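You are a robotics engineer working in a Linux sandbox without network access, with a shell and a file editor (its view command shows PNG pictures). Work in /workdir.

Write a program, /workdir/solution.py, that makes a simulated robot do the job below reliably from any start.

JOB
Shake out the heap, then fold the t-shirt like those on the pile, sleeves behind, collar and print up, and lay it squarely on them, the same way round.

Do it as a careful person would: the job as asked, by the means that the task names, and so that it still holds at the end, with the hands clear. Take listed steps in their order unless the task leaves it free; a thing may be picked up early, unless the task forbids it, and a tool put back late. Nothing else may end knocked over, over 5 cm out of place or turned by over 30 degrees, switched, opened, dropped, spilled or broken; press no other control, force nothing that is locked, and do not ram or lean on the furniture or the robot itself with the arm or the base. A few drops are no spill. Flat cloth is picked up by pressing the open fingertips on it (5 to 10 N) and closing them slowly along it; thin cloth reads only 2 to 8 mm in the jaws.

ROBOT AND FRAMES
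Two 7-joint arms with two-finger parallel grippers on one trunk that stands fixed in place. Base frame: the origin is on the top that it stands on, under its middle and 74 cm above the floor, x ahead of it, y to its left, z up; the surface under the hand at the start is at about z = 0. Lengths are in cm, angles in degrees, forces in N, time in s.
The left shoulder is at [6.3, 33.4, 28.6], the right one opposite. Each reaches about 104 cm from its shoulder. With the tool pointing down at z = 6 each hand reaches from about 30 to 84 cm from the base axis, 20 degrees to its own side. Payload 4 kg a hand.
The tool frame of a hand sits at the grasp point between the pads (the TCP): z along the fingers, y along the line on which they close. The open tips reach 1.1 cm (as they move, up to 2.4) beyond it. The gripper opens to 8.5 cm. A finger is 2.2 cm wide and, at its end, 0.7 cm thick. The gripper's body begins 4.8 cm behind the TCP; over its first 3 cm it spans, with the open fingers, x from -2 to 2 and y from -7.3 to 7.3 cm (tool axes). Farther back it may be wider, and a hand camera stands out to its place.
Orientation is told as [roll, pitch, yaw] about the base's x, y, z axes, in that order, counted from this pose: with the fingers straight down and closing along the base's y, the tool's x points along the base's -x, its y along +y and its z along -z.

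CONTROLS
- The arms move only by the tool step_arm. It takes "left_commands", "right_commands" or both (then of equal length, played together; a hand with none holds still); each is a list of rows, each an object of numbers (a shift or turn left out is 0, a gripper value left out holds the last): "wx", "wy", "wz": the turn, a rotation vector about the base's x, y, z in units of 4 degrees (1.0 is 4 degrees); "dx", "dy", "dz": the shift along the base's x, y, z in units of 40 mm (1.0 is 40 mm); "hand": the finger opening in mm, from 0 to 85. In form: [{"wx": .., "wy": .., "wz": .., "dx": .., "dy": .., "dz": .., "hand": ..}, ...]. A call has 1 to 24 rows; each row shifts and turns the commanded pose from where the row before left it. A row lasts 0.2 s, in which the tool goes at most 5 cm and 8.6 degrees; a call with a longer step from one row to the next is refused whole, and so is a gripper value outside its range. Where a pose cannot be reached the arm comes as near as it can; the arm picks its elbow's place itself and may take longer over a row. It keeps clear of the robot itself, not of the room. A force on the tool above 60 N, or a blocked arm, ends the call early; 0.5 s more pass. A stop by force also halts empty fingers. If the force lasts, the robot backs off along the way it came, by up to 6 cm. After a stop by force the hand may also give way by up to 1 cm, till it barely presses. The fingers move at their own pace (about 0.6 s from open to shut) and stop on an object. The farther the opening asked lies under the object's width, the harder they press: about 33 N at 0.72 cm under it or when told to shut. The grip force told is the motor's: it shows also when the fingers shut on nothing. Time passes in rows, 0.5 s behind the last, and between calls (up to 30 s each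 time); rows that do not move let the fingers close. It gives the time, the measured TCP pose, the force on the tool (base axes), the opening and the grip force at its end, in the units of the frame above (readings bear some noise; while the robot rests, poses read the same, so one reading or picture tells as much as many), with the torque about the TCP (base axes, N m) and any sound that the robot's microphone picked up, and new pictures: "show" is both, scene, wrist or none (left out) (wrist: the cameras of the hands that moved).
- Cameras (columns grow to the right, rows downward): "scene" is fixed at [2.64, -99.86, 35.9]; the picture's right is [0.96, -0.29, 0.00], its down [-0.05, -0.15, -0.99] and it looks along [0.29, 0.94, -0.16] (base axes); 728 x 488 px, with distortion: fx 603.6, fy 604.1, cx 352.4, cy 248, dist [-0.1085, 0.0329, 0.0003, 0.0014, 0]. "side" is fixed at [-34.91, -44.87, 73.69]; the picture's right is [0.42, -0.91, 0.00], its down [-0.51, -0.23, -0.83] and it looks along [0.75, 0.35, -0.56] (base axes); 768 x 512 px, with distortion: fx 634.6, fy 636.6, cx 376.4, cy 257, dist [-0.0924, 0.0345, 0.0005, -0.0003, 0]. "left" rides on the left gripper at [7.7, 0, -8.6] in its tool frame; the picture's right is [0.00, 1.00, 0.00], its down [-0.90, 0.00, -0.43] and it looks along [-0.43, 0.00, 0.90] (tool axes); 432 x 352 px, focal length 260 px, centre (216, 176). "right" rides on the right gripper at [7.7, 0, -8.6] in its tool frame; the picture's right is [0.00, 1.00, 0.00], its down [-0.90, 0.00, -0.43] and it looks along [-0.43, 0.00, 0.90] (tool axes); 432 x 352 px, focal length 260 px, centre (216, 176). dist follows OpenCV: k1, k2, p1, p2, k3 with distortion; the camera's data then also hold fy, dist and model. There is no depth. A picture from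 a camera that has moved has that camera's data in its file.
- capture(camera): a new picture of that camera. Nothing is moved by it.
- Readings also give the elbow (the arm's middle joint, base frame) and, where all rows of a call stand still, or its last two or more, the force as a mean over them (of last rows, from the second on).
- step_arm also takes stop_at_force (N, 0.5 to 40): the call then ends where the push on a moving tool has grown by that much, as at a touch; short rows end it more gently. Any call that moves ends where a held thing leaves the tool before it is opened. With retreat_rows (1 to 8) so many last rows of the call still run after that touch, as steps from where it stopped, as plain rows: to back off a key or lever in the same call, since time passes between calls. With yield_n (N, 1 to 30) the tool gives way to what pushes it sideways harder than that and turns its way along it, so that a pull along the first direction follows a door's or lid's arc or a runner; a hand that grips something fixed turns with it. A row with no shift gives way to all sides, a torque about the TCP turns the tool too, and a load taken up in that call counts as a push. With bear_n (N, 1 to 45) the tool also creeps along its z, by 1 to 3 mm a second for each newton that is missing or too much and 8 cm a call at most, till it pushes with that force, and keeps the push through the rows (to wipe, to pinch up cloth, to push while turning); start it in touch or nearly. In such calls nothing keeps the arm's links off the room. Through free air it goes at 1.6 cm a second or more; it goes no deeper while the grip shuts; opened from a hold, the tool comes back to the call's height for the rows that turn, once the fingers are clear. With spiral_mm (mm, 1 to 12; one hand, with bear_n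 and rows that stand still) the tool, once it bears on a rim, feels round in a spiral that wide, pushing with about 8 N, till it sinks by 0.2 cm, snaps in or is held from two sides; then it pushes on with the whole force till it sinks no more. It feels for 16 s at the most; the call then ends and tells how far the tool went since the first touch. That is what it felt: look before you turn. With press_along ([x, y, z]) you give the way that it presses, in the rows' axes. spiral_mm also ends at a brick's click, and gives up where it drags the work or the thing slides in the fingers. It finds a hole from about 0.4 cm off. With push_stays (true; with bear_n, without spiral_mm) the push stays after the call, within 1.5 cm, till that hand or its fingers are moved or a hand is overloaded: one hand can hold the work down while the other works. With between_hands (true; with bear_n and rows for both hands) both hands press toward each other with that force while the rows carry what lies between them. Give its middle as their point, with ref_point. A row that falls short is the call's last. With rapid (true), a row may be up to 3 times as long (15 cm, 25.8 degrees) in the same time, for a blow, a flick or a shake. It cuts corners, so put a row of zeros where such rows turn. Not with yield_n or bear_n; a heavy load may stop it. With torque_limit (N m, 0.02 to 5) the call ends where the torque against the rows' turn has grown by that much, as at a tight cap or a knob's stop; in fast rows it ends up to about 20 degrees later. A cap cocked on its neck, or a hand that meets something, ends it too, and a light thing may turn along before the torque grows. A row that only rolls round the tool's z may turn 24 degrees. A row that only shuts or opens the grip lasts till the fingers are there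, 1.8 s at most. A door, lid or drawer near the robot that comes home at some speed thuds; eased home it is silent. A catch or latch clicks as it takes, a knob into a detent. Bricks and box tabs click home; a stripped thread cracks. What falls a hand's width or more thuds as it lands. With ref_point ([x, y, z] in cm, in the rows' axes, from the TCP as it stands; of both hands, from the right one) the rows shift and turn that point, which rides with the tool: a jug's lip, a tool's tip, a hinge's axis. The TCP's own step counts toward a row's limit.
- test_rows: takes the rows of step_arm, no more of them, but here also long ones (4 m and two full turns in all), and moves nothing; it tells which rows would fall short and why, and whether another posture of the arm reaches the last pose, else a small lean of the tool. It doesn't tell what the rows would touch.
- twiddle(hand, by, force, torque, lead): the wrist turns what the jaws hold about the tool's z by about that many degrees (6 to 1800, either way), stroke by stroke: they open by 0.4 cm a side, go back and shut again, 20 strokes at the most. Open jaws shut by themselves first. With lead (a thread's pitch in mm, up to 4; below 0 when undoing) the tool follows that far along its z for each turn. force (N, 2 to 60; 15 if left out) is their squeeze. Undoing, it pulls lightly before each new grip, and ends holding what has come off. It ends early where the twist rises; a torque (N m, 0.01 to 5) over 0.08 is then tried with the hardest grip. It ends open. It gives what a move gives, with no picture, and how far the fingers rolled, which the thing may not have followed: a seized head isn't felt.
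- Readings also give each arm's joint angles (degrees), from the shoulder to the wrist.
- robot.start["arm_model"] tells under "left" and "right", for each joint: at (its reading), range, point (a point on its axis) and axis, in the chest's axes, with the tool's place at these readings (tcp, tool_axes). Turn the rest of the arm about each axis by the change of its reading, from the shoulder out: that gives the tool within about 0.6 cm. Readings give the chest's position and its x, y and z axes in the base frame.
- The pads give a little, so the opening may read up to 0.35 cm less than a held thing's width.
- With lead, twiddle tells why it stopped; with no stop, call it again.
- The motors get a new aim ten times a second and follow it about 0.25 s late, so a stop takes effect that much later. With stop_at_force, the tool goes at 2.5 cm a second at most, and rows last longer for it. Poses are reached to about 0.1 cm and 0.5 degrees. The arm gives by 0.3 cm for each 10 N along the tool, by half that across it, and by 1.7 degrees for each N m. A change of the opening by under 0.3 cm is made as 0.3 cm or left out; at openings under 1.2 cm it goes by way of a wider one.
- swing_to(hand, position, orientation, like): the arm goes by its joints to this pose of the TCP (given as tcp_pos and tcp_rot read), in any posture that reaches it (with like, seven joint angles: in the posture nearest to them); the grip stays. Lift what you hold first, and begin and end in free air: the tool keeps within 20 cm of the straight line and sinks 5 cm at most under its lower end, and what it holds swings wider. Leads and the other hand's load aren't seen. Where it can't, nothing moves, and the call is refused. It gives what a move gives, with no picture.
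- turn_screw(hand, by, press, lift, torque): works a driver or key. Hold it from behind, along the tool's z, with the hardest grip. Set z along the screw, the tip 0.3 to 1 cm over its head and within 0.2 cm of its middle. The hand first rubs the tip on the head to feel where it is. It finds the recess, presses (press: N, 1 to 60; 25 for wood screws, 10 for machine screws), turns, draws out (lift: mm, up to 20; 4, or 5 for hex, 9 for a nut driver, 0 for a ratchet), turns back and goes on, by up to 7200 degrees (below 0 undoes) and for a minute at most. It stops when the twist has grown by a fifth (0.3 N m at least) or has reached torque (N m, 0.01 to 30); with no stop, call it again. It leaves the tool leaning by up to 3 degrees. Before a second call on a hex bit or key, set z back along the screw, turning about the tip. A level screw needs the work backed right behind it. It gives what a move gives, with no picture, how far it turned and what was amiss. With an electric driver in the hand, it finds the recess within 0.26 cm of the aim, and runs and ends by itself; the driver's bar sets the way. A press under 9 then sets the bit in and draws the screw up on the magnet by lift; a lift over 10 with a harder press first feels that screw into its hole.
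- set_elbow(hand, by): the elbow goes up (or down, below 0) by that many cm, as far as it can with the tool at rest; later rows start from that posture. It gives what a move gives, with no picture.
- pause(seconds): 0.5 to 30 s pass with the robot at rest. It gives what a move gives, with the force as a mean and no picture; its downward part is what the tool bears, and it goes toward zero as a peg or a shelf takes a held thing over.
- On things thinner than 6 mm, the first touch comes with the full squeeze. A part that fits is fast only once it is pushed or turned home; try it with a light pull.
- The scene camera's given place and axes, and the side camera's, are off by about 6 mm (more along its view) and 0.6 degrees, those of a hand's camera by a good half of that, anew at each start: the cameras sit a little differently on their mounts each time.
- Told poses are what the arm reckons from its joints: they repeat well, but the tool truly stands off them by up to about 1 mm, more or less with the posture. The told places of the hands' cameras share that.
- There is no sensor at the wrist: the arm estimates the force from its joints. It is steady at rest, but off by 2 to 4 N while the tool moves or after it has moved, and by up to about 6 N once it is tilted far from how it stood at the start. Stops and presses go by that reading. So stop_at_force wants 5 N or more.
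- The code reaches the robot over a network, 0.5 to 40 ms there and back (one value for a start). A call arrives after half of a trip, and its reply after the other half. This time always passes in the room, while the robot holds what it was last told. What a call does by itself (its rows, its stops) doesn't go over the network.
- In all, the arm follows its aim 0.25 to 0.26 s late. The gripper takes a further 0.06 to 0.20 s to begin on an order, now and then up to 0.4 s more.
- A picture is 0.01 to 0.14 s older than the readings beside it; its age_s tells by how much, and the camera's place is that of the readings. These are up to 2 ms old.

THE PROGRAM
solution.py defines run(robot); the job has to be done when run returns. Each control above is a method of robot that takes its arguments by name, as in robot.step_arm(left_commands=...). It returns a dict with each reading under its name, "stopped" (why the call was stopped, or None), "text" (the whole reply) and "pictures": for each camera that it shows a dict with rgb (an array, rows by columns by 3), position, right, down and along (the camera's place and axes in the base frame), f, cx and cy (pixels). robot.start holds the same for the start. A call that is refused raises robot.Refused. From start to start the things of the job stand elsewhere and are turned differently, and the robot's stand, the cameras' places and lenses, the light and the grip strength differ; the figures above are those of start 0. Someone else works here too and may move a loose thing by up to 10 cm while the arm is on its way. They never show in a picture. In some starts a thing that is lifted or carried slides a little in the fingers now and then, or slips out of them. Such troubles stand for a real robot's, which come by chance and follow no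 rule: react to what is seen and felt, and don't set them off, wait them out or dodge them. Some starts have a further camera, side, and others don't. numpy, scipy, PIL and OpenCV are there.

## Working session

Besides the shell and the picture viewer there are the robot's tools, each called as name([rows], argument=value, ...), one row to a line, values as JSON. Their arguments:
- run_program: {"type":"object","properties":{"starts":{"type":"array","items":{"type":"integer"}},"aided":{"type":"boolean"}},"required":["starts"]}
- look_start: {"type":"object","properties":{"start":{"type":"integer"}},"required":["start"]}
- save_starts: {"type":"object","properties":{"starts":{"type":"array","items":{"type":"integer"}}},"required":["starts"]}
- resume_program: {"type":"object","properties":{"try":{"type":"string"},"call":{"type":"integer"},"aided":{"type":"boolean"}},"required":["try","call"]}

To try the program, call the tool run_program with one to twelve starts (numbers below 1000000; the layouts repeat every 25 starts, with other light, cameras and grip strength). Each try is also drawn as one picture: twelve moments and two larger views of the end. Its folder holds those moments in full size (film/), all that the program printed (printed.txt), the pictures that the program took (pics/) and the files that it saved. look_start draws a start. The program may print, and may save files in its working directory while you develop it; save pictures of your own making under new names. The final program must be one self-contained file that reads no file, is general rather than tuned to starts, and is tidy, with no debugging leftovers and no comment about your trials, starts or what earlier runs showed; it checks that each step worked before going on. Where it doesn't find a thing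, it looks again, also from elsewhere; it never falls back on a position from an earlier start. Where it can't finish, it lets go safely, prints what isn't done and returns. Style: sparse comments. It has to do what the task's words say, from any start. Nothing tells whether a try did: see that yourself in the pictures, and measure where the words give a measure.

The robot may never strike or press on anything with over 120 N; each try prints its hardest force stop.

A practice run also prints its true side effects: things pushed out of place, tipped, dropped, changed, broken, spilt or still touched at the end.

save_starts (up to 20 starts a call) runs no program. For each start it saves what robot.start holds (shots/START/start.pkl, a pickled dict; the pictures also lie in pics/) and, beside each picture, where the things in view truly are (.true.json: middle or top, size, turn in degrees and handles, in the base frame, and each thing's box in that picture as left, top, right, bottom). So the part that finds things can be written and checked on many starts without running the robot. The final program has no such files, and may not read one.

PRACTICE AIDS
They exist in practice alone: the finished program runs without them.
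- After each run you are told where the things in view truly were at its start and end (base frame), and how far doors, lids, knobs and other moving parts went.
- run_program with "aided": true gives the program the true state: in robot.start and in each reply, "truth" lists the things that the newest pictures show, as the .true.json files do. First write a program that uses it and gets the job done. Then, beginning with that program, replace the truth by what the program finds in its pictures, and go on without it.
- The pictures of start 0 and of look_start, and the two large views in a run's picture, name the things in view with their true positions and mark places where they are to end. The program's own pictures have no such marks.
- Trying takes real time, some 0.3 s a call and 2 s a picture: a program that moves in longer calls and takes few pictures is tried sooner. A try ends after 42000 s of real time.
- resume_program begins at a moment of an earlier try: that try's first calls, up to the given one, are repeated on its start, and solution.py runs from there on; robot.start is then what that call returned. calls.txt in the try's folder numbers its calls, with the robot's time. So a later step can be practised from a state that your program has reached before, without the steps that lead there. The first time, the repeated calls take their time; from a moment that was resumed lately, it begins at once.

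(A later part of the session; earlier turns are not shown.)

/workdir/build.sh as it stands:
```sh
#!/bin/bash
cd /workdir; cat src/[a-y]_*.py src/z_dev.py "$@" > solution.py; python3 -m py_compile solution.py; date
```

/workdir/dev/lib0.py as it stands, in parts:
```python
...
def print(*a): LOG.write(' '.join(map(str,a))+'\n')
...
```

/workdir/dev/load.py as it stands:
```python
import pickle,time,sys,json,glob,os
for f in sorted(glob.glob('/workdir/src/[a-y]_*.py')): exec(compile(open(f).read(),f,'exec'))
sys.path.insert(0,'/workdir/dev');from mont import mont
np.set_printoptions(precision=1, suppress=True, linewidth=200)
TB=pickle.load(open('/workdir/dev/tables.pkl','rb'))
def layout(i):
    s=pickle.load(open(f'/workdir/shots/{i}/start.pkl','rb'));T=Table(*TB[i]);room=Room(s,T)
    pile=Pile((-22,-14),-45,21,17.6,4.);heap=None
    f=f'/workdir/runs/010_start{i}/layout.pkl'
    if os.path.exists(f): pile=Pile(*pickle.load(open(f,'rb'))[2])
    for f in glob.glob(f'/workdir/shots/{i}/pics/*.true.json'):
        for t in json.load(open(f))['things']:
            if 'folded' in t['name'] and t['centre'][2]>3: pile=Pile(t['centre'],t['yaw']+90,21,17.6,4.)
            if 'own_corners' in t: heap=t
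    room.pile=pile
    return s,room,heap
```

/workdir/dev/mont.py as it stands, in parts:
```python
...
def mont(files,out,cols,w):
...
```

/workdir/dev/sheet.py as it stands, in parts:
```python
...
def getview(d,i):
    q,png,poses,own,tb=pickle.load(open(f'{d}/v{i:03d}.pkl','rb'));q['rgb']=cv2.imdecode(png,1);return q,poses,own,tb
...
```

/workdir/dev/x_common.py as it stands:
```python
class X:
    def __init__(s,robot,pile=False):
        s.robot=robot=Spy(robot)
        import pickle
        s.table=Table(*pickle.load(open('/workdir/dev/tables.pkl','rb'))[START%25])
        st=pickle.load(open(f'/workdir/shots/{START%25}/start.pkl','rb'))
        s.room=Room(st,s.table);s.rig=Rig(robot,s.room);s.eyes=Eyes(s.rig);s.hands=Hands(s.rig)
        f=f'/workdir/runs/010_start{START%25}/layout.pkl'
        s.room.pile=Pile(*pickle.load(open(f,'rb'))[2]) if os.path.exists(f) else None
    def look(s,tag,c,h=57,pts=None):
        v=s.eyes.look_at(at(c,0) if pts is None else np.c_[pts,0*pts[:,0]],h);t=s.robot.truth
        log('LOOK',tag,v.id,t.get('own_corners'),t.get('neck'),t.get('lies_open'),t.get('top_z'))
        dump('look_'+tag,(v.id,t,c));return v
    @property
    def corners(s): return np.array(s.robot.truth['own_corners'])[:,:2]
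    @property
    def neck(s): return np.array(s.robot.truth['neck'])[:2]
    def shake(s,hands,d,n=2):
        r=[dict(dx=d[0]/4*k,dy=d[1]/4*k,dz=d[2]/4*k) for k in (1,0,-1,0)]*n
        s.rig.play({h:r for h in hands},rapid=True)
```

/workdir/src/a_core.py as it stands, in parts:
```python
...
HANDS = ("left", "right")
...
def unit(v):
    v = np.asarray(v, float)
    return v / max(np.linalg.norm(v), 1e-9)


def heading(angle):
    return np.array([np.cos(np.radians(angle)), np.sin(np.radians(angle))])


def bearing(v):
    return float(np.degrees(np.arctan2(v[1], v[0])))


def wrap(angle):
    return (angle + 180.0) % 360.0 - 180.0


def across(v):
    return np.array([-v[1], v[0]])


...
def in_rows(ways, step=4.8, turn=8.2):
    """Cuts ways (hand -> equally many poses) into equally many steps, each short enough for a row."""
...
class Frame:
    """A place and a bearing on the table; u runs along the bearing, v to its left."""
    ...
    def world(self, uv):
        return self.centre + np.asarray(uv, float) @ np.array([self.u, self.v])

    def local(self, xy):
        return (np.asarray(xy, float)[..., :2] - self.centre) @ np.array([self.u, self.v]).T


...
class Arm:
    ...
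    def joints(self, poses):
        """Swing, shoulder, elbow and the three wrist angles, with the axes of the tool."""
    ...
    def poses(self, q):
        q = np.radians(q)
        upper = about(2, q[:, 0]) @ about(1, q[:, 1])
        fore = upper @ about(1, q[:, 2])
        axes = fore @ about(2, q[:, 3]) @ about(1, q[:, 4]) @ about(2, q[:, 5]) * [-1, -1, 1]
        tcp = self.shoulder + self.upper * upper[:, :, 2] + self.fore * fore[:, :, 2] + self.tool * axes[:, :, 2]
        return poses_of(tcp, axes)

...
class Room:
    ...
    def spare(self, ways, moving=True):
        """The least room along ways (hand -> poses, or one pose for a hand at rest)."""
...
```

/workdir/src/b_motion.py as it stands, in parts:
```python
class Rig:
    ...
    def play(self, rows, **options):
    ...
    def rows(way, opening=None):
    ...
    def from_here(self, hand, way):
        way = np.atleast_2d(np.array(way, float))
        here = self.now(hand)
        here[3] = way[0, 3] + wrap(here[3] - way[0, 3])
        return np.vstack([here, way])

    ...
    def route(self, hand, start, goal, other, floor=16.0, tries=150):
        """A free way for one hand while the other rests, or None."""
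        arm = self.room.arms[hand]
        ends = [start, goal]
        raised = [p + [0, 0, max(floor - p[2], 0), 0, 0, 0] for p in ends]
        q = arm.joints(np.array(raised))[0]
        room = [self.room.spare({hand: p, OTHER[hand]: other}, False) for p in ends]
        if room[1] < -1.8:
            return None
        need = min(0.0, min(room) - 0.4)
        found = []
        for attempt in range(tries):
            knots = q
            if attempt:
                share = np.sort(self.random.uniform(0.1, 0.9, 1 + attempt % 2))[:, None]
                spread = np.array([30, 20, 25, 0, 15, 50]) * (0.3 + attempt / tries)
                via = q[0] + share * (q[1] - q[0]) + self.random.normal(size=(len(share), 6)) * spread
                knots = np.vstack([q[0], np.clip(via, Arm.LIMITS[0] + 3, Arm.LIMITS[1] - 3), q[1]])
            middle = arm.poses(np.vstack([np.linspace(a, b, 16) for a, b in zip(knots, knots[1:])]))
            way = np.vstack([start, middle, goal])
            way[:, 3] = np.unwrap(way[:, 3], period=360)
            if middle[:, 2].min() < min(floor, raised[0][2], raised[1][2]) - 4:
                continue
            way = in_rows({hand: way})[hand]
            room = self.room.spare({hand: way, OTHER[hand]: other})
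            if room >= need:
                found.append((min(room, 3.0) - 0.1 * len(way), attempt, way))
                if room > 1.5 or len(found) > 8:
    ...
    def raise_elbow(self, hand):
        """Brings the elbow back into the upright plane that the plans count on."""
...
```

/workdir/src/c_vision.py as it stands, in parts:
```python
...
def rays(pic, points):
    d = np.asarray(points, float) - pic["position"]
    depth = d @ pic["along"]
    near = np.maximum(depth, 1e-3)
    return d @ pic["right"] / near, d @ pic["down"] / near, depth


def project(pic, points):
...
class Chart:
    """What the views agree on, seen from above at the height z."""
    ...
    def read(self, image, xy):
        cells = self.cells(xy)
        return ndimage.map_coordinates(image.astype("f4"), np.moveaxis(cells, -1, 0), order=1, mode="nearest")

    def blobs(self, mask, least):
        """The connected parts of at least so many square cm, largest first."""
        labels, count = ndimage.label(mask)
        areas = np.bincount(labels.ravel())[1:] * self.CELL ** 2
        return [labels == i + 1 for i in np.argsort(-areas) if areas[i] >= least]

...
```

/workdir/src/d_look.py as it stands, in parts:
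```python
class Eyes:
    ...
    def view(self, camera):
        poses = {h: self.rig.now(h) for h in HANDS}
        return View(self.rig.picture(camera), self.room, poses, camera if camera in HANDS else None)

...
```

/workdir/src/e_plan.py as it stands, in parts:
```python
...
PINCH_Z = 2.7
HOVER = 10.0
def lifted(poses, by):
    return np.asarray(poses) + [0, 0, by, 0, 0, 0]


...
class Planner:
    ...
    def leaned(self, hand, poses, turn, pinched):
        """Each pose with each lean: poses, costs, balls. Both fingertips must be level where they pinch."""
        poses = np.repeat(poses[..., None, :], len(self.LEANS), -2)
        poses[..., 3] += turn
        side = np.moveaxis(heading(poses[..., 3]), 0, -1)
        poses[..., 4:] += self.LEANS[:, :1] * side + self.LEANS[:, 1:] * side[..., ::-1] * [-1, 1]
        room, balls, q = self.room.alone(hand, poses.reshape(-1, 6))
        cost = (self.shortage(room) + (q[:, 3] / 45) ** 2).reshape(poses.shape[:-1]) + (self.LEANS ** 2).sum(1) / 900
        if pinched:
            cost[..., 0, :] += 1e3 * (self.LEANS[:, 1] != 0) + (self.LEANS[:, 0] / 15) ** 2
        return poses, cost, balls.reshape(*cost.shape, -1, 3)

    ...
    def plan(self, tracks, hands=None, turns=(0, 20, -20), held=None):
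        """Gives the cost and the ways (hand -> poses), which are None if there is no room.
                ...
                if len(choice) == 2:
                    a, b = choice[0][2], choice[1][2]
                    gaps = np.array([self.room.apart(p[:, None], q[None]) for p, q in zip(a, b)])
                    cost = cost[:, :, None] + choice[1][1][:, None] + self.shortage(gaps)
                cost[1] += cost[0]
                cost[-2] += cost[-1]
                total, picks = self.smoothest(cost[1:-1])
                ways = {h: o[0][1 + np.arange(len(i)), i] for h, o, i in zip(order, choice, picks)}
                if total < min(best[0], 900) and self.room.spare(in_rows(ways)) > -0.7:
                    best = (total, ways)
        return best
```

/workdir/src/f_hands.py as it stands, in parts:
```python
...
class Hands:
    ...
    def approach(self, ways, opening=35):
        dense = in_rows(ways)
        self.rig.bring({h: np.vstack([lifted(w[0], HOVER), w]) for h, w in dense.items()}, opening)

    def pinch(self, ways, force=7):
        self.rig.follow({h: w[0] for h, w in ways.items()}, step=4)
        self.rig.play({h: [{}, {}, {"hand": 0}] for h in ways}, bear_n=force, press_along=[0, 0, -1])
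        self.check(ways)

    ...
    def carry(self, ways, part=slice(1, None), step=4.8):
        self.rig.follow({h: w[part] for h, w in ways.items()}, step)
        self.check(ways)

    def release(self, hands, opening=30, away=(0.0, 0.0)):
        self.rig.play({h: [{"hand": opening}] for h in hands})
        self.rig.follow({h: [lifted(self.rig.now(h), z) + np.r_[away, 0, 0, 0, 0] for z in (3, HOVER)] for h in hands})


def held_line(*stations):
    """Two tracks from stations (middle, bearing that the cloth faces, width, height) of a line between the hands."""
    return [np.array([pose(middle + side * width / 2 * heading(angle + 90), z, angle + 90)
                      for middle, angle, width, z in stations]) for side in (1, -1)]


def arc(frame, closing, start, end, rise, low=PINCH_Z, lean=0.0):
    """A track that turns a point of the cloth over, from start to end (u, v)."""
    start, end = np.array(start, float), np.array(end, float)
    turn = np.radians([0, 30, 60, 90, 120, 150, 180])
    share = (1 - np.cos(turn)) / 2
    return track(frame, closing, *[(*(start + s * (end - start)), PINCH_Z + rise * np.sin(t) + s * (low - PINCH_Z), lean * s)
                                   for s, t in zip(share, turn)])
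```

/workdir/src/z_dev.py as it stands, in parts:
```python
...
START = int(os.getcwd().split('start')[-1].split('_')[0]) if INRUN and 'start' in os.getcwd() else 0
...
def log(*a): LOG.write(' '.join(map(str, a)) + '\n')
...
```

run_program(starts=[300,325,350,375,400,425,450,475,500,525,550,575], aided=true)

```text
start 300: the program ran to its end; ended at 126 s after 48 calls; force stops 0; side effects: sun tee is still touched; picture: runs/012_start300/film.png
truly, at the start (base frame, cm): rumpled teal t-shirt middle [24.1, -11.3, 3.2], its own corners (two of the hem, then the upper outer ends) [[16.2, -11.8, 0.1], [23.4, -10.9, 0.1], [29.1, -21.1, 0.1], [18.5, -3.6, 0.1]], the middle of its top edge [32.5, -13.5, 0.5], 21% lying open
truly, at the end (base frame, cm): rumpled teal t-shirt middle [41.7, 2.7, 0.7], its own corners (two of the hem, then the upper outer ends) [[64.3, 12.6, 0.2], [61.9, -0.7, 2.2], [33.1, -4.0, 2.1], [34.5, 14.5, 0.3]], the middle of its top edge [22.0, -0.5, 0.3], 65% lying open

start 325: the program ran to its end; ended at 207 s after 83 calls; force stops 0; side effects: none; picture: runs/012_start325/film.png
truly, at the start (base frame, cm): rumpled teal t-shirt middle [24.1, -11.3, 3.2], its own corners (two of the hem, then the upper outer ends) [[16.2, -11.8, 0.1], [23.4, -10.9, 0.1], [29.1, -21.1, 0.1], [18.5, -3.6, 0.1]], the middle of its top edge [32.5, -13.5, 0.5], 21% lying open; folded teal t-shirt middle [15.7, -56.9, 3.6], turned -79.0 degrees; folded teal t-shirt middle [15.7, -56.0, 1.5], turned -82.0 degrees; shirt board middle [15.4, -56.6, 0.3], turned -80.0 degrees
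truly, at the end (base frame, cm): rumpled teal t-shirt middle [14.0, -57.7, 6.3], its own corners (two of the hem, then the upper outer ends) [[26.4, -50.9, 4.9], [26.3, -58.3, 5.7], [13.6, -62.0, 5.8], [11.9, -53.7, 6.4]], the middle of its top edge [23.8, -59.4, 6.7], 25% lying open; folded teal t-shirt middle [15.6, -56.9, 3.6], turned -79.0 degrees; folded teal t-shirt middle [15.5, -56.0, 1.5], turned -82.0 degrees; shirt board middle [15.3, -56.7, 0.3], turned -80.0 degrees

start 350: the program ran to its end; ended at 8 s after 3 calls; force stops 0; side effects: none; picture: runs/012_start350/film.png
truly, at the start (base frame, cm): rumpled teal t-shirt middle [24.1, -11.3, 3.2], its own corners (two of the hem, then the upper outer ends) [[16.2, -11.8, 0.1], [23.4, -10.9, 0.1], [29.1, -21.1, 0.1], [18.5, -3.6, 0.1]], the middle of its top edge [32.5, -13.5, 0.5], 21% lying open; folded teal t-shirt middle [15.7, -56.9, 3.6], turned -79.0 degrees
truly, at the end (base frame, cm): rumpled teal t-shirt middle [24.1, -11.3, 3.2], its own corners (two of the hem, then the upper outer ends) [[16.2, -11.8, 0.1], [23.4, -10.9, 0.1], [29.1, -21.1, 0.1], [18.5, -3.6, 0.1]], the middle of its top edge [32.5, -13.5, 0.5], 21% lying open; folded teal t-shirt middle [15.7, -56.9, 3.6], turned -79.0 degrees

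start 375: the program ran to its end; ended at 189 s after 81 calls; force stops 0; side effects: none; picture: runs/012_start375/film.png
truly, at the start (base frame, cm): rumpled teal t-shirt middle [24.1, -11.3, 3.2], its own corners (two of the hem, then the upper outer ends) [[16.2, -11.8, 0.1], [23.4, -10.9, 0.1], [29.1, -21.1, 0.1], [18.5, -3.6, 0.1]], the middle of its top edge [32.5, -13.5, 0.5], 21% lying open; folded teal t-shirt middle [15.7, -56.9, 3.6], turned -79.0 degrees; folded teal t-shirt middle [15.7, -56.0, 1.5], turned -82.0 degrees; shirt board middle [15.4, -56.6, 0.3], turned -80.0 degrees
truly, at the end (base frame, cm): rumpled teal t-shirt middle [16.0, -57.3, 6.5], its own corners (two of the hem, then the upper outer ends) [[21.3, -50.6, 7.1], [21.4, -58.7, 4.9], [27.6, -62.0, 2.9], [15.9, -50.2, 7.6]], the middle of its top edge [24.7, -57.5, 5.4], 25% lying open; folded teal t-shirt middle [15.7, -56.9, 3.6], turned -79.0 degrees; folded teal t-shirt middle [15.7, -56.0, 1.5], turned -82.0 degrees; shirt board middle [15.4, -56.6, 0.3], turned -80.0 degrees

start 400: the program ran to its end; ended at 193 s after 78 calls; force stops 0; side effects: none; picture: runs/012_start400/film.png
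truly, at the start (base frame, cm): rumpled teal t-shirt middle [24.1, -11.3, 3.2], its own corners (two of the hem, then the upper outer ends) [[16.2, -11.8, 0.1], [23.4, -10.9, 0.1], [29.1, -21.1, 0.1], [18.5, -3.6, 0.1]], the middle of its top edge [32.5, -13.5, 0.5], 21% lying open; folded teal t-shirt middle [15.7, -56.9, 3.6], turned -79.0 degrees
truly, at the end (base frame, cm): rumpled teal t-shirt middle [12.5, -57.7, 6.5], its own corners (two of the hem, then the upper outer ends) [[23.9, -47.8, 5.6], [19.6, -57.8, 6.1], [13.8, -62.2, 6.6], [10.9, -57.7, 6.3]], the middle of its top edge [22.6, -57.0, 4.8], 24% lying open; folded teal t-shirt middle [15.1, -57.0, 3.6], turned -79.0 degrees; folded teal t-shirt middle [15.1, -56.1, 1.5], turned -82.0 degrees; shirt board middle [14.8, -56.8, 0.3], turned -80.0 degrees

start 425: the program ran to its end; ended at 6 s after 2 calls; force stops 0; side effects: none; picture: runs/012_start425/film.png
truly, at the start (base frame, cm): rumpled teal t-shirt middle [24.1, -11.3, 3.2], its own corners (two of the hem, then the upper outer ends) [[16.2, -11.8, 0.1], [23.4, -10.9, 0.1], [29.1, -21.1, 0.1], [18.5, -3.6, 0.1]], the middle of its top edge [32.5, -13.5, 0.5], 21% lying open; folded teal t-shirt middle [15.7, -56.9, 3.6], turned -79.0 degrees; folded teal t-shirt middle [15.7, -56.0, 1.5], turned -82.0 degrees
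truly, at the end (base frame, cm): rumpled teal t-shirt middle [24.1, -11.3, 3.2], its own corners (two of the hem, then the upper outer ends) [[16.2, -11.8, 0.1], [23.4, -10.9, 0.1], [29.1, -21.1, 0.1], [18.5, -3.6, 0.1]], the middle of its top edge [32.5, -13.5, 0.5], 21% lying open; folded teal t-shirt middle [15.7, -56.9, 3.6], turned -79.0 degrees; folded teal t-shirt middle [15.7, -56.0, 1.5], turned -82.0 degrees

start 450: the program ran to its end; ended at 180 s after 75 calls; force stops 0; side effects: none; picture: runs/012_start450/film.png
truly, at the start (base frame, cm): rumpled teal t-shirt middle [24.1, -11.3, 3.2], its own corners (two of the hem, then the upper outer ends) [[16.2, -11.8, 0.1], [23.4, -10.9, 0.1], [29.1, -21.1, 0.1], [18.5, -3.6, 0.1]], the middle of its top edge [32.5, -13.5, 0.5], 21% lying open; folded teal t-shirt middle [15.8, -56.9, 3.6], turned -79.0 degrees; folded teal t-shirt middle [15.7, -56.0, 1.5], turned -82.0 degrees; shirt board middle [15.4, -56.6, 0.3], turned -80.0 degrees
truly, at the end (base frame, cm): rumpled teal t-shirt middle [11.8, -57.5, 6.5], its own corners (two of the hem, then the upper outer ends) [[21.8, -51.9, 5.1], [20.7, -59.0, 6.5], [14.7, -61.3, 7.2], [8.3, -54.1, 5.9]], the middle of its top edge [21.9, -55.2, 5.8], 23% lying open; folded teal t-shirt middle [15.3, -57.0, 3.6], turned -79.0 degrees; folded teal t-shirt middle [15.2, -56.0, 1.5], turned -82.0 degrees; shirt board middle [15.0, -56.7, 0.3], turned -80.0 degrees

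start 475: the program ran to its end; ended at 196 s after 81 calls; force stops 0; side effects: none; picture: runs/012_start475/film.png
truly, at the start (base frame, cm): rumpled teal t-shirt middle [24.1, -11.3, 3.2], its own corners (two of the hem, then the upper outer ends) [[16.2, -11.8, 0.1], [23.4, -10.9, 0.1], [29.1, -21.1, 0.1], [18.5, -3.6, 0.1]], the middle of its top edge [32.5, -13.5, 0.5], 21% lying open; folded teal t-shirt middle [15.8, -56.9, 3.6], turned -79.0 degrees; folded teal t-shirt middle [15.7, -56.0, 1.5], turned -82.0 degrees
truly, at the end (base frame, cm): rumpled teal t-shirt middle [11.9, -57.7, 6.6], its own corners (two of the hem, then the upper outer ends) [[22.2, -51.7, 4.8], [20.1, -57.4, 7.8], [13.6, -61.9, 6.6], [9.3, -60.4, 6.0]], the middle of its top edge [22.9, -57.1, 6.5], 22% lying open; folded teal t-shirt middle [15.0, -57.1, 3.6], turned -79.0 degrees; folded teal t-shirt middle [15.0, -56.2, 1.5], turned -82.0 degrees; shirt board middle [14.7, -56.8, 0.3], turned -80.0 degrees

start 500: the program ran to its end; ended at 8 s after 2 calls; force stops 0; side effects: none; picture: runs/012_start500/film.png
truly, at the start (base frame, cm): rumpled teal t-shirt middle [24.1, -11.3, 3.2], its own corners (two of the hem, then the upper outer ends) [[16.2, -11.8, 0.1], [23.4, -10.9, 0.1], [29.1, -21.1, 0.1], [18.5, -3.6, 0.1]], the middle of its top edge [32.5, -13.5, 0.5], 21% lying open; folded teal t-shirt middle [15.7, -56.9, 3.6], turned -79.0 degrees; folded teal t-shirt middle [15.7, -56.0, 1.5], turned -82.0 degrees; shirt board middle [15.4, -56.6, 0.3], turned -80.0 degrees
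truly, at the end (base frame, cm): rumpled teal t-shirt middle [24.1, -11.3, 3.2], its own corners (two of the hem, then the upper outer ends) [[16.2, -11.8, 0.1], [23.4, -10.9, 0.1], [29.1, -21.1, 0.1], [18.5, -3.6, 0.1]], the middle of its top edge [32.5, -13.5, 0.5], 21% lying open; folded teal t-shirt middle [15.7, -56.9, 3.6], turned -79.0 degrees; folded teal t-shirt middle [15.7, -56.0, 1.5], turned -82.0 degrees; shirt board middle [15.4, -56.6, 0.3], turned -80.0 degrees

start 525: the program ran to its end; ended at 173 s after 79 calls; force stops 0; side effects: none; picture: runs/012_start525/film.png
truly, at the start (base frame, cm): rumpled teal t-shirt middle [24.1, -11.3, 3.2], its own corners (two of the hem, then the upper outer ends) [[16.2, -11.8, 0.1], [23.4, -10.9, 0.1], [29.1, -21.1, 0.1], [18.5, -3.6, 0.1]], the middle of its top edge [32.5, -13.5, 0.5], 21% lying open; folded teal t-shirt middle [15.8, -56.9, 3.6], turned -79.0 degrees; folded teal t-shirt middle [15.7, -56.0, 1.5], turned -82.0 degrees; shirt board middle [15.4, -56.6, 0.3], turned -80.0 degrees
truly, at the end (base frame, cm): rumpled teal t-shirt middle [15.9, -57.8, 6.6], its own corners (two of the hem, then the upper outer ends) [[21.3, -52.0, 4.8], [23.0, -58.4, 5.2], [18.5, -63.3, 6.2], [22.1, -48.3, 4.8]], the middle of its top edge [25.1, -56.5, 4.8], 24% lying open; folded teal t-shirt middle [15.3, -57.0, 3.6], turned -79.0 degrees; folded teal t-shirt middle [15.2, -56.1, 1.5], turned -82.0 degrees; shirt board middle [14.9, -56.8, 0.3], turned -80.0 degrees

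start 550: the program ran to its end; ended at 114 s after 46 calls; force stops 0; side effects: sun tee is still touched; picture: runs/012_start550/film.png
truly, at the start (base frame, cm): rumpled teal t-shirt middle [24.1, -11.3, 3.2], its own corners (two of the hem, then the upper outer ends) [[16.2, -11.8, 0.1], [23.4, -10.9, 0.1], [29.1, -21.1, 0.1], [18.5, -3.6, 0.1]], the middle of its top edge [32.5, -13.5, 0.5], 21% lying open; folded teal t-shirt middle [15.7, -56.9, 3.6], turned -79.0 degrees; folded teal t-shirt middle [15.7, -56.0, 1.5], turned -82.0 degrees
truly, at the end (base frame, cm): rumpled teal t-shirt middle [42.5, 2.8, 0.8], its own corners (two of the hem, then the upper outer ends) [[63.6, 13.1, 1.9], [61.9, -4.1, 1.9], [34.4, 1.1, 1.2], [33.3, 14.6, 0.1]], the middle of its top edge [23.4, -0.4, 0.5], 58% lying open

start 575: the program ran to its end; ended at 7 s after 2 calls; force stops 0; side effects: none; picture: runs/012_start575/film.png
truly, at the start (base frame, cm): rumpled teal t-shirt middle [24.1, -11.3, 3.2], its own corners (two of the hem, then the upper outer ends) [[16.2, -11.8, 0.1], [23.4, -10.9, 0.1], [29.1, -21.1, 0.1], [18.5, -3.6, 0.1]], the middle of its top edge [32.5, -13.5, 0.5], 21% lying open
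truly, at the end (base frame, cm): rumpled teal t-shirt middle [24.1, -11.3, 3.2], its own corners (two of the hem, then the upper outer ends) [[16.2, -11.8, 0.1], [23.4, -10.9, 0.1], [29.1, -21.1, 0.1], [18.5, -3.6, 0.1]], the middle of its top edge [32.5, -13.5, 0.5], 21% lying open
```

```bash
cd /workdir && cat > dev/why.sh <<'EOF'
for d in $(ls -d /workdir/runs/$1_* | sort -V); do t=$(grep -o 'TROUBLE.*' $d/log.txt | cut -c1-40); [ -n "$t" ] && echo "$(basename $d) $(grep -B1 TROUBLE $d/log.txt | head -1| sed -E 's/ q\[[^]]*\]//g' | cut -c1-180) $t"; done
EOF
bash dev/why.sh 012; python3 dev/sheet.py 12 2,3,4,5 27 3.5 8 325,375,400,450,475,525,300,550 && cp dev/a.png dev/b.png && python3 dev/sheet.py 12 6 18 7 6 && python3 -c "
import cv2,numpy as np
a=cv2.imread('dev/b.png');b=cv2.imread('dev/a.png');w=min(a.shape[1],b.shape[1]);cv2.imwrite('dev/a.png',np.vstack([a[:,:w],b[:,:w]]))"
```

```text
012_start300 #47 [1064s t=124.2] step_arm/3 _run_code>run>pinch  l [33.2, 17.3, 2.8] F[1.6, -1.4, 7.0] w0.72/5.5 | r [60.5, 14.6, 2.4] F[-0.4, 0.6, 7.0] w0.0/24.4 TROUBLE the right hand holds nothing ost
012_start350 #2 [3s t=4.9] swing_to/7 _run_code>run>raise_elbow  r [43.9, -39.6, 33.4] F[0.9, 0.3, -0.9] w8.52/0.1 TROUBLE no free way for the arms tion.py
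012_start425 #1 [2s t=2.6] swing_to/7 _run_code>run>raise_elbow  r [43.9, -54.2, 35.5] F[-1.1, -0.7, 0.6] w8.52/0.1 TROUBLE no free way for the arms tion.py
012_start500 #1 [3s t=4.8] swing_to/7 _run_code>run>raise_elbow  r [39.3, -44.0, 35.6] F[0.7, -0.6, 1.7] w8.51/0.0 TROUBLE no free way for the arms tion.py
012_start550 #45 [842s t=111.1] step_arm/3 _run_code>run>pinch  l [33.2, 17.0, 2.8] F[-1.7, -1.1, 8.0] w0.36/44.1 | r [60.3, 14.3, 2.8] F[0.6, -0.3, 5.2] w0.04/43.8 TROUBLE the right hand holds nothing ost
012_start575 #1 [2s t=3.6] swing_to/7 _run_code>run>raise_elbow  r [48.2, -43.8, 32.4] F[-0.7, -0.3, -0.8] w8.53/0.1 TROUBLE no free way for the arms tion.py
```

View /workdir/dev/a.png

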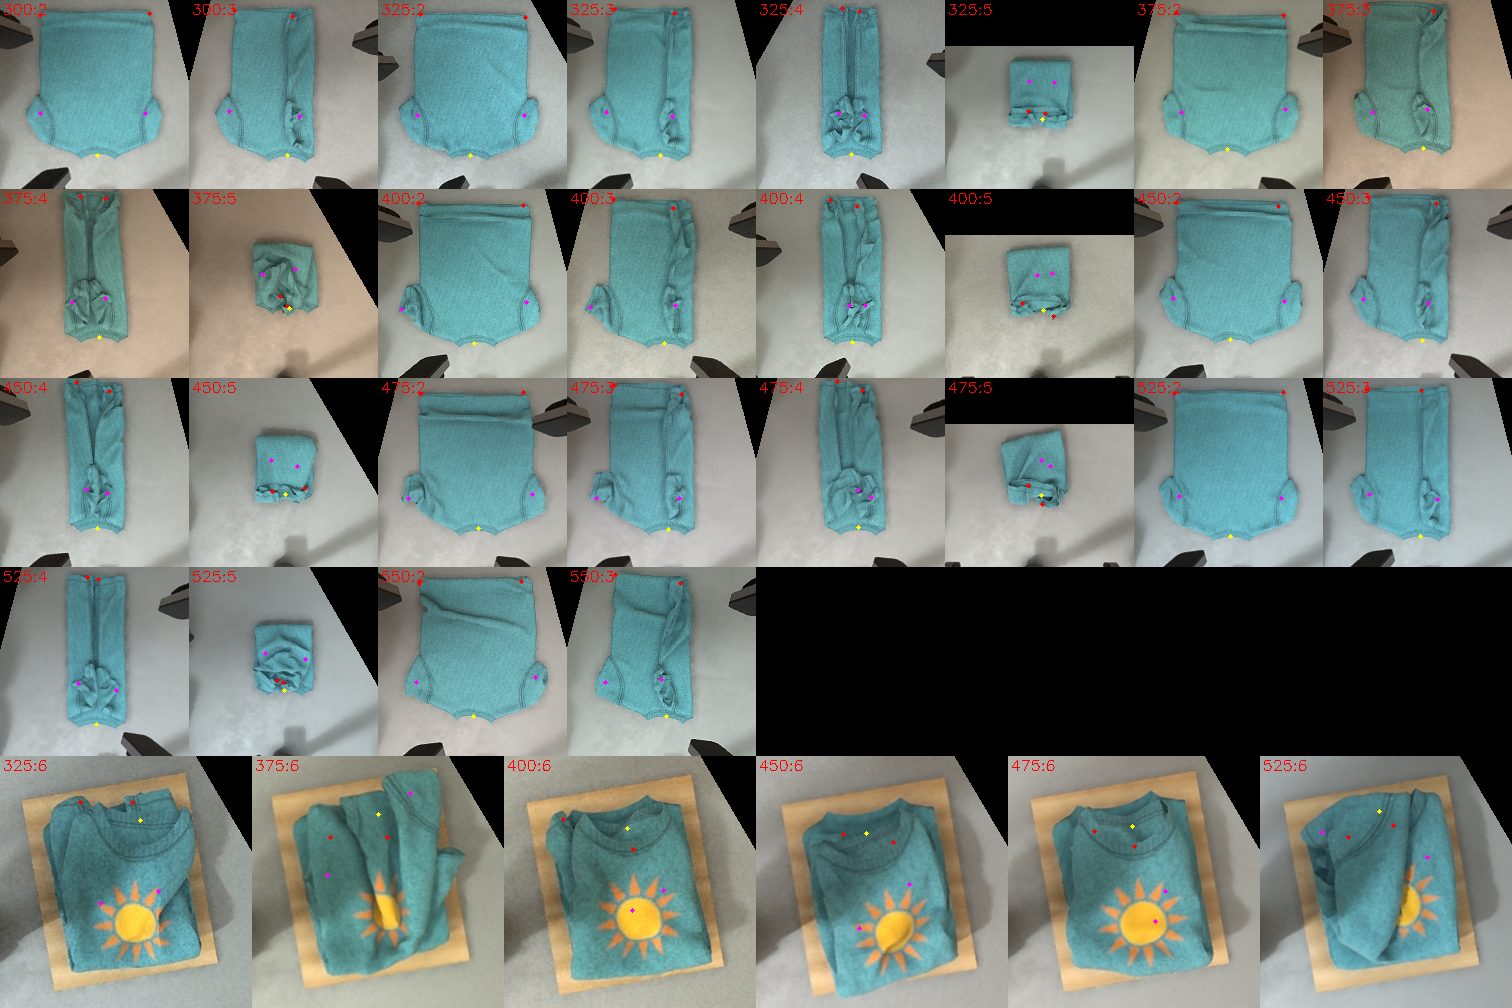

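```bash
cd /workdir && ls runs/012_start475/film | tr '\n' ' '; python3 - <<'EOF'
exec(open('dev/sheet.py').read().split("if __name__")[0])
ims=[]
for n in (325,400,450,475,525,300):
    d=f'runs/012_start{n}'
    fs=[i for i in range(10) if os.path.exists(f'{d}/v{i:03d}.pkl') and getview(d,i)[2] is None]
    for i in fs:
        p=getview(d,i)[0];poses=getview(d,i)[1]
        c=np.mean([q[:3] for q in poses.values()],0)-[0,0,24] if i<3 else min(poses.values(),key=lambda q:q[1])[:3]-[0,0,12]
        u,v=project(p,c);r=int(p['f']*(27 if i<3 else 17)/rays(p,c)[2])
        if 0<u<728 and 0<v<488: ims.append(cv2.resize(np.pad(p['rgb'][...,::-1],((400,400),(400,400),(0,0)))[int(v)+400-r:int(v)+400+r,int(u)+400-r:int(u)+400+r],(250,250)))
mont(ims,'dev/a.png',5,250)
EOF
```

```text
00_0s.png 01_13s.png 02_34s.png 03_50s.png 04_64s.png 05_78s.png 06_101s.png 07_119s.png 08_144s.png 09_162s.png 10_184s.png 11_196s.png 
```

View /workdir/dev/a.png

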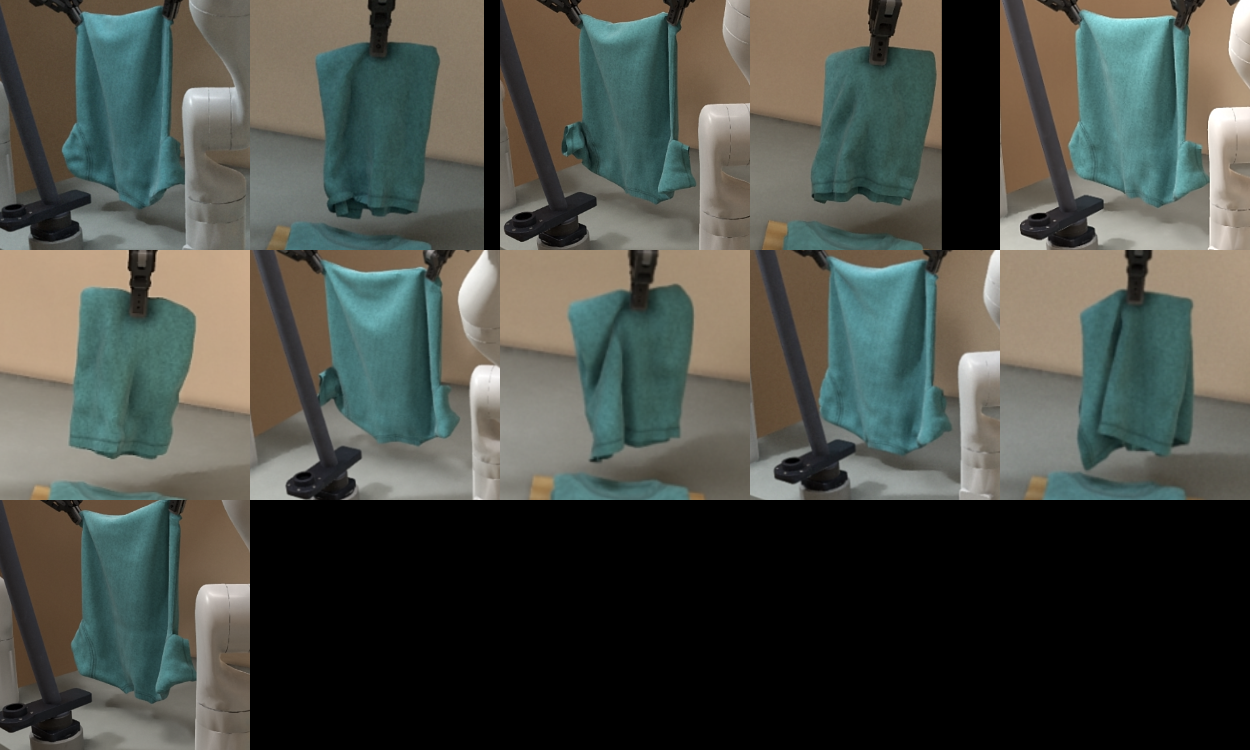

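```bash
cd /workdir && for n in 325 375 400 450 475 525; do echo "$n $(grep LOOK runs/012_start$n/log.txt | awk '{printf "%s:%s ",$2,$NF}') $(grep -E 'pinch' runs/012_start$n/log.txt | sed -n '2~2p' | grep -oE 'w[0-9.]+/[0-9]+' | tr '\n' ' ')"; done; tail -16 runs/012_start475/log.txt | cut -c1-170 | head -12; python3 -c "
import cv2
im=cv2.imread('runs/012_start475/film.png');print(im.shape);h=im.shape[0];cv2.imwrite('dev/a.png',im[int(h*.58):])"
```

```text
325 1:3.3 2:2.9 3:3.5 4:4.0 5:4.8 6:9.8  w0.64/8 w0.53/6 w0.37/27 w0.32/27 w0.28/27 w0.69/3 w0.23/28 w0.32/27 w0.48/23 w0.76/5 w0.53/27 
375 1:3.6 2:3.1 3:3.8 4:3.4 5:7.4 6:9.7  w0.64/4 w0.37/34 w0.32/34 w0.32/34 w0.28/34 w0.53/4 w0.28/34 w0.23/35 w0.55/3 w0.6/7 
400 1:3.3 2:3.6 3:3.9 4:4.6 5:5.4 6:10.1  w0.48/34 w0.37/35 w0.48/6 w0.37/35 w0.37/33 w0.71/5 w0.65/4 w0.24/34 w0.71/6 w0.2/35 w0.65/26 
450 1:3.2 2:3.2 3:3.8 4:4.8 5:5.1 6:9.7  w0.32/33 w0.28/34 w0.32/33 w0.39/33 w0.55/3 w0.44/34 w0.39/33 w0.23/34 w0.37/34 w0.87/33 
475 1:3.4 2:3.0 3:3.8 4:3.6 5:4.6 6:9.4  w0.55/4 w0.23/38 w0.28/39 w0.71/4 w0.28/39 w0.55/7 w0.28/39 w0.16/38 w0.85/5 w0.16/38 w0.92/35 
525 1:3.3 2:2.7 3:3.4 4:3.5 5:6.3 6:10.6  w0.56/3 w0.32/31 w0.32/31 w0.28/31 w0.24/30 w0.4/30 w0.24/30 w0.24/30 w0.44/30 w0.48/30 
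#69 capture right look_at>view>picture
LOOK 5 5 [[27.3, 1.9, 4.0], [22.0, -2.2, 1.1], [32.8, -4.6, 1.3], [34.7, -1.8, 1.7]] [24.7, -2.0, 0.2] 0.23 4.6
edge -1.1281881177851192
#70 [1548s t=174.9] step_arm/11 approach>bring>travel  r [40.1, -0.6, 14.0] F[-1.9, -1.2, 0.1] w7.04/0.0 q[43, 32, 0, 96, 0, 52, -131]
#71 [1554s t=176.0] step_arm/3 _run_code>run>pinch  r [40.0, -0.6, 3.9] F[0.0, -0.9, 0.2] w7.04/0.1 q[44, 42, 0, 101, 0, 37, -131]
#72 [1652s t=179.1] step_arm/3 _run_code>run>pinch  r [40.0, -0.5, 3.6] F[-0.9, -1.0, 6.7] w0.92/35.7 q[43, 42, 0, 101, -1, 36, -130]
#73 [1855s t=184.2] step_arm/19 _run_code>run>carry  r [29.7, -54.4, 29.6] F[0.2, -0.8, -0.3] w0.87/35.2 q[1, 2, 45, 107, -2, 71, -33]
#74 capture scene run>view>picture
#75 [2003s t=187.1] step_arm/11 _run_code>run>carry  r [6.2, -59.2, 8.3] F[3.7, -1.2, 12.2] w0.92/35.6 q[-57, 23, 43, 139, -35, 28, 51]
#76 [2089s t=189.6] step_arm/1 _run_code>run>release  r [6.1, -59.3, 8.5] F[0.0, -0.1, 0.8] w2.99/0.0 q[-56, 23, 44, 138, -34, 29, 49]
#77 [2106s t=190.8] step_arm/3 _run_code>run>release  r [6.2, -59.2, 17.9] F[0.8, -0.4, -1.3] w2.99/0.2 q[-34, 6, 61, 130, -7, 47, 21]
#78 [2113s t=192.6] step_arm/5 look_at>bring>travel  r [12.4, -52.1, 35.0] F[-1.1, -1.4, -1.1] w8.51/0.1 q[-30, -30, 20, 119, 14, 77, -13]
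(1000, 1280, 3)
```

View /workdir/dev/a.png

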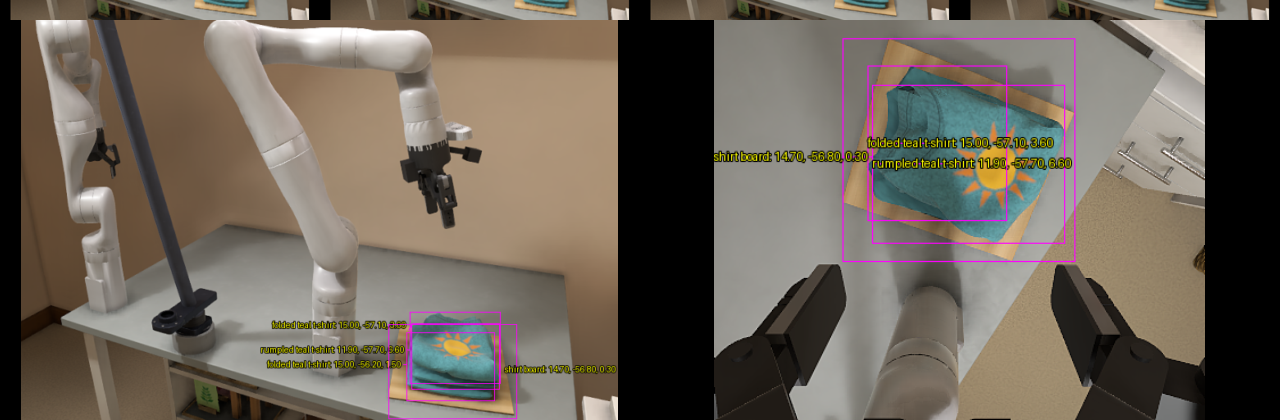

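```bash
cd /workdir && python3 - <<'EOF'
s=open('src/e_plan.py').read()
s=s.replace("""                if total < min(best[0], 900) and self.room.spare(in_rows(ways)) > -0.7:""","""                whole = {h: np.vstack([lifted(w[0], 0 if held else HOVER), w]) for h, w in ways.items()}
                if total < min(best[0], 900) and self.room.spare(in_rows(whole)) > -0.9:""")
s=s.replace("+ (self.LEANS ** 2).sum(1) / 900","+ self.LEANS ** 2 @ [1 / 350, 1 / 1100]")
open('src/e_plan.py','w').write(s)
s=open('src/b_motion.py').read()
s=s.replace('''        q = arm.joints(np.array(raised))[0]
''','')
s=s.replace('''            knots = q
            if attempt:
''','''            aside = [p + np.r_[unit(p[:2] - other[:2]), 0, 0, 0, 0] * self.random.choice([0, 0, 5, 10]) * (attempt > 0)
                     for p in raised]
            knots = q = arm.joints(np.array(aside))[0]
            if attempt % 4:
''').replace("way = np.vstack([start, middle, goal])","way = np.vstack([start, raised[0], middle, raised[1], goal])")
open('src/b_motion.py','w').write(s)
EOF
cat > dev/e7.py <<'EOF'
OUT=np.array([[-22,16],[-9,16],[4,21],[11,24],[18,13.5],[22,5]]);OUT=np.vstack([OUT,OUT[::-1]*[1,-1]])
def run(robot):
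    x=X(robot);H=x.hands;rig=x.rig;V=(START//25)%12
    F=Frame((39,0),180);pts=F.world(OUT*1.05)
    def line(P,Q):
        m=(P+Q)/2;a=bearing(P-Q)-90;return m,a,np.linalg.norm(P-Q),a+wrap(F.angle-a)
    def frame():
        c=x.corners;hem=c[:2].mean(0);a=bearing(x.neck-hem);return Frame(hem+heading(a)*20.7,a)
    def shoulders(P,Q,full,op=35):
        m,a,d,b=line(P,Q);W=d+1;log('sh',d)
        if full: t=held_line((m,a,d,PINCH_Z),(m-F.u*8,b,W,16),(F.world((-8,0)),b,W,32),(F.world((-21,0)),b,W,44),(F.world((-7,0)),b,W,33),(F.world((6,0)),b,W,19),(F.world((19,0)),b,W,3))
        else: t=held_line((m,a,d,PINCH_Z),(m-F.u*4,b,W,12),(m-F.u*12,b,W,22),(m-F.u*17,b,W,24),(m-F.u*6,b,W,14),(m+F.u*3,b,W,3))
        w=H.plan(t);H.approach(w,op);H.pinch(w);H.carry(w,slice(1,4));x.shake(w,(0,0,-7),1);x.eyes.view('scene');H.carry(w,slice(4,None));H.release(w)
    try:
        for h in HANDS: rig.raise_elbow(h)
        c=x.corners
        P,Q=sorted(c[2:],key=lambda p:F.local(p)[1],reverse=True)
        m,a,d,b=line(P,Q);W=41
        hang=F.world((-19,0))
        t=held_line((m,a,d,PINCH_Z),(m,a,d+4,14),((m+hang)/2,(a+b)/2,34,28),(hang,b,W,37),(F.world((-4,0)),b,W,21),(F.world((13,0)),b,W,3.5))
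        w=H.plan(t);H.approach(w);H.pinch(w);H.carry(w,slice(1,4));H.carry(w,slice(4,None));H.release(w)
        x.look('1',F.centre,pts=pts);c=x.corners
        P,Q=sorted(c[:2],key=lambda p:F.local(p)[1],reverse=True)
        if V in (6,7):
            e=unit(P-Q);n=-across(e);k=((12,3.5),(17.5,7.5))[V-6]
            shoulders(x.neck+n*k[1]+e*k[0],x.neck+n*k[1]-e*k[0],True,(25,35)[V-6])
        else:
            e=unit(P-Q);n=-across(e);P,Q=P-e*.5+n*.4,Q+e*.5+n*.4
            m,a,d,b=line(P,Q);log('hem',d);W=d+(1.5,3)[V==8]
            t=held_line((m,a,d,PINCH_Z),(m+F.u*8,b,W,16),(F.world((8,0)),b,W,34),(F.world((22,0)),b,W,47),(F.world((8,0)),b,W,34),(F.world((-7,0)),b,W,19),(F.world((-19,0)),b,W,7),(F.world((-24,0)),b,W,3))
            for k,s in zip(t,(1,-1)):
                if V in (2,3): k[2:6,3]+=s*40*(1 if V==2 else -1)
                if V==4: k[:,3]+=90;k[1:,:2]-=s*F.v*1.5
            w=H.plan(t,turns=(0,));H.approach(w);H.pinch(w);H.carry(w,slice(1,4))
            x.eyes.view('scene')
            if V in (1,9):
                d=in_rows({h:rig.from_here(h,k[4:]) for h,k in w.items()},(9,13)[V==9],20);rig.play({h:rig.rows(k) for h,k in d.items()},rapid=True)
            else: H.carry(w,slice(4,None))
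            H.release(w)
        v=x.look('2',F.centre,pts=pts);S=frame()
        if V in (5,10):
            shoulders(S.world((16.8,12)),S.world((16.8,-12)),V==5);v=x.look('2b',F.centre,pts=pts)
        for s in (1,-1):
            S=frame() if s>0 else S
            ch=Chart([v],x.table);uv=S.local(ch.xy[ch.blobs(ch.cloth,100)[0]])*[1,s]
            k=uv[(uv[:,1]>11)&(uv[:,0]<0)];u0=np.percentile(k[:,0],1)+1.8;k=k[np.abs(k[:,0]-u0)<1];h=np.array([u0,k[:,1].max()-1.0])
            k=uv[uv[:,0]>2];k=k[k[:,1]>k[:,1].max()-2];k=np.array([k[:,0].mean(),k[:,1].max()-1.3])
            if V==11: k=np.array([16,13.5])
            log('grips',h,k)
            t=[arc(S,-90*s,p*[1,s],(p[0],s*(2*wd-p[1]-.5)),0.8*(p[1]-wd),3.3,25) for p,wd in ((h,8.5),(k,9.3))]
            w=H.plan(t);H.approach(w);H.pinch(w);H.carry(w,step=3);H.release(w)
            v=x.look('3' if s>0 else '4',F.centre,pts=pts)
    except Trouble as e:
        log('TROUBLE',e,traceback.format_exc()[-400:]);rig.play({h:[{'hand':60}] for h in HANDS})
EOF
./build.sh dev/x_common.py dev/e7.py && for n in 350 375 400 425 450 525 550 575; do python3 dev/fake.py $n 2>&1| grep -v "^#" | cut -c1-100 | tail -1; done
```

```text
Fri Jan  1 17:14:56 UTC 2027
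LOOK 4 4 [[58, 14, 0], [58, -14, 0], [25, 22, 0], [25, -22, 0]] [20, 0, 0] None None
LOOK 4 4 [[58, 14, 0], [58, -14, 0], [25, 22, 0], [25, -22, 0]] [20, 0, 0] None None
LOOK 4 4 [[58, 14, 0], [58, -14, 0], [25, 22, 0], [25, -22, 0]] [20, 0, 0] None None
LOOK 4 6 [[58, 14, 0], [58, -14, 0], [25, 22, 0], [25, -22, 0]] [20, 0, 0] None None

LOOK 4 4 [[58, 14, 0], [58, -14, 0], [25, 22, 0], [25, -22, 0]] [20, 0, 0] None None
LOOK 4 6 [[58, 14, 0], [58, -14, 0], [25, 22, 0], [25, -22, 0]] [20, 0, 0] None None
LOOK 4 4 [[58, 14, 0], [58, -14, 0], [25, 22, 0], [25, -22, 0]] [20, 0, 0] None None
```

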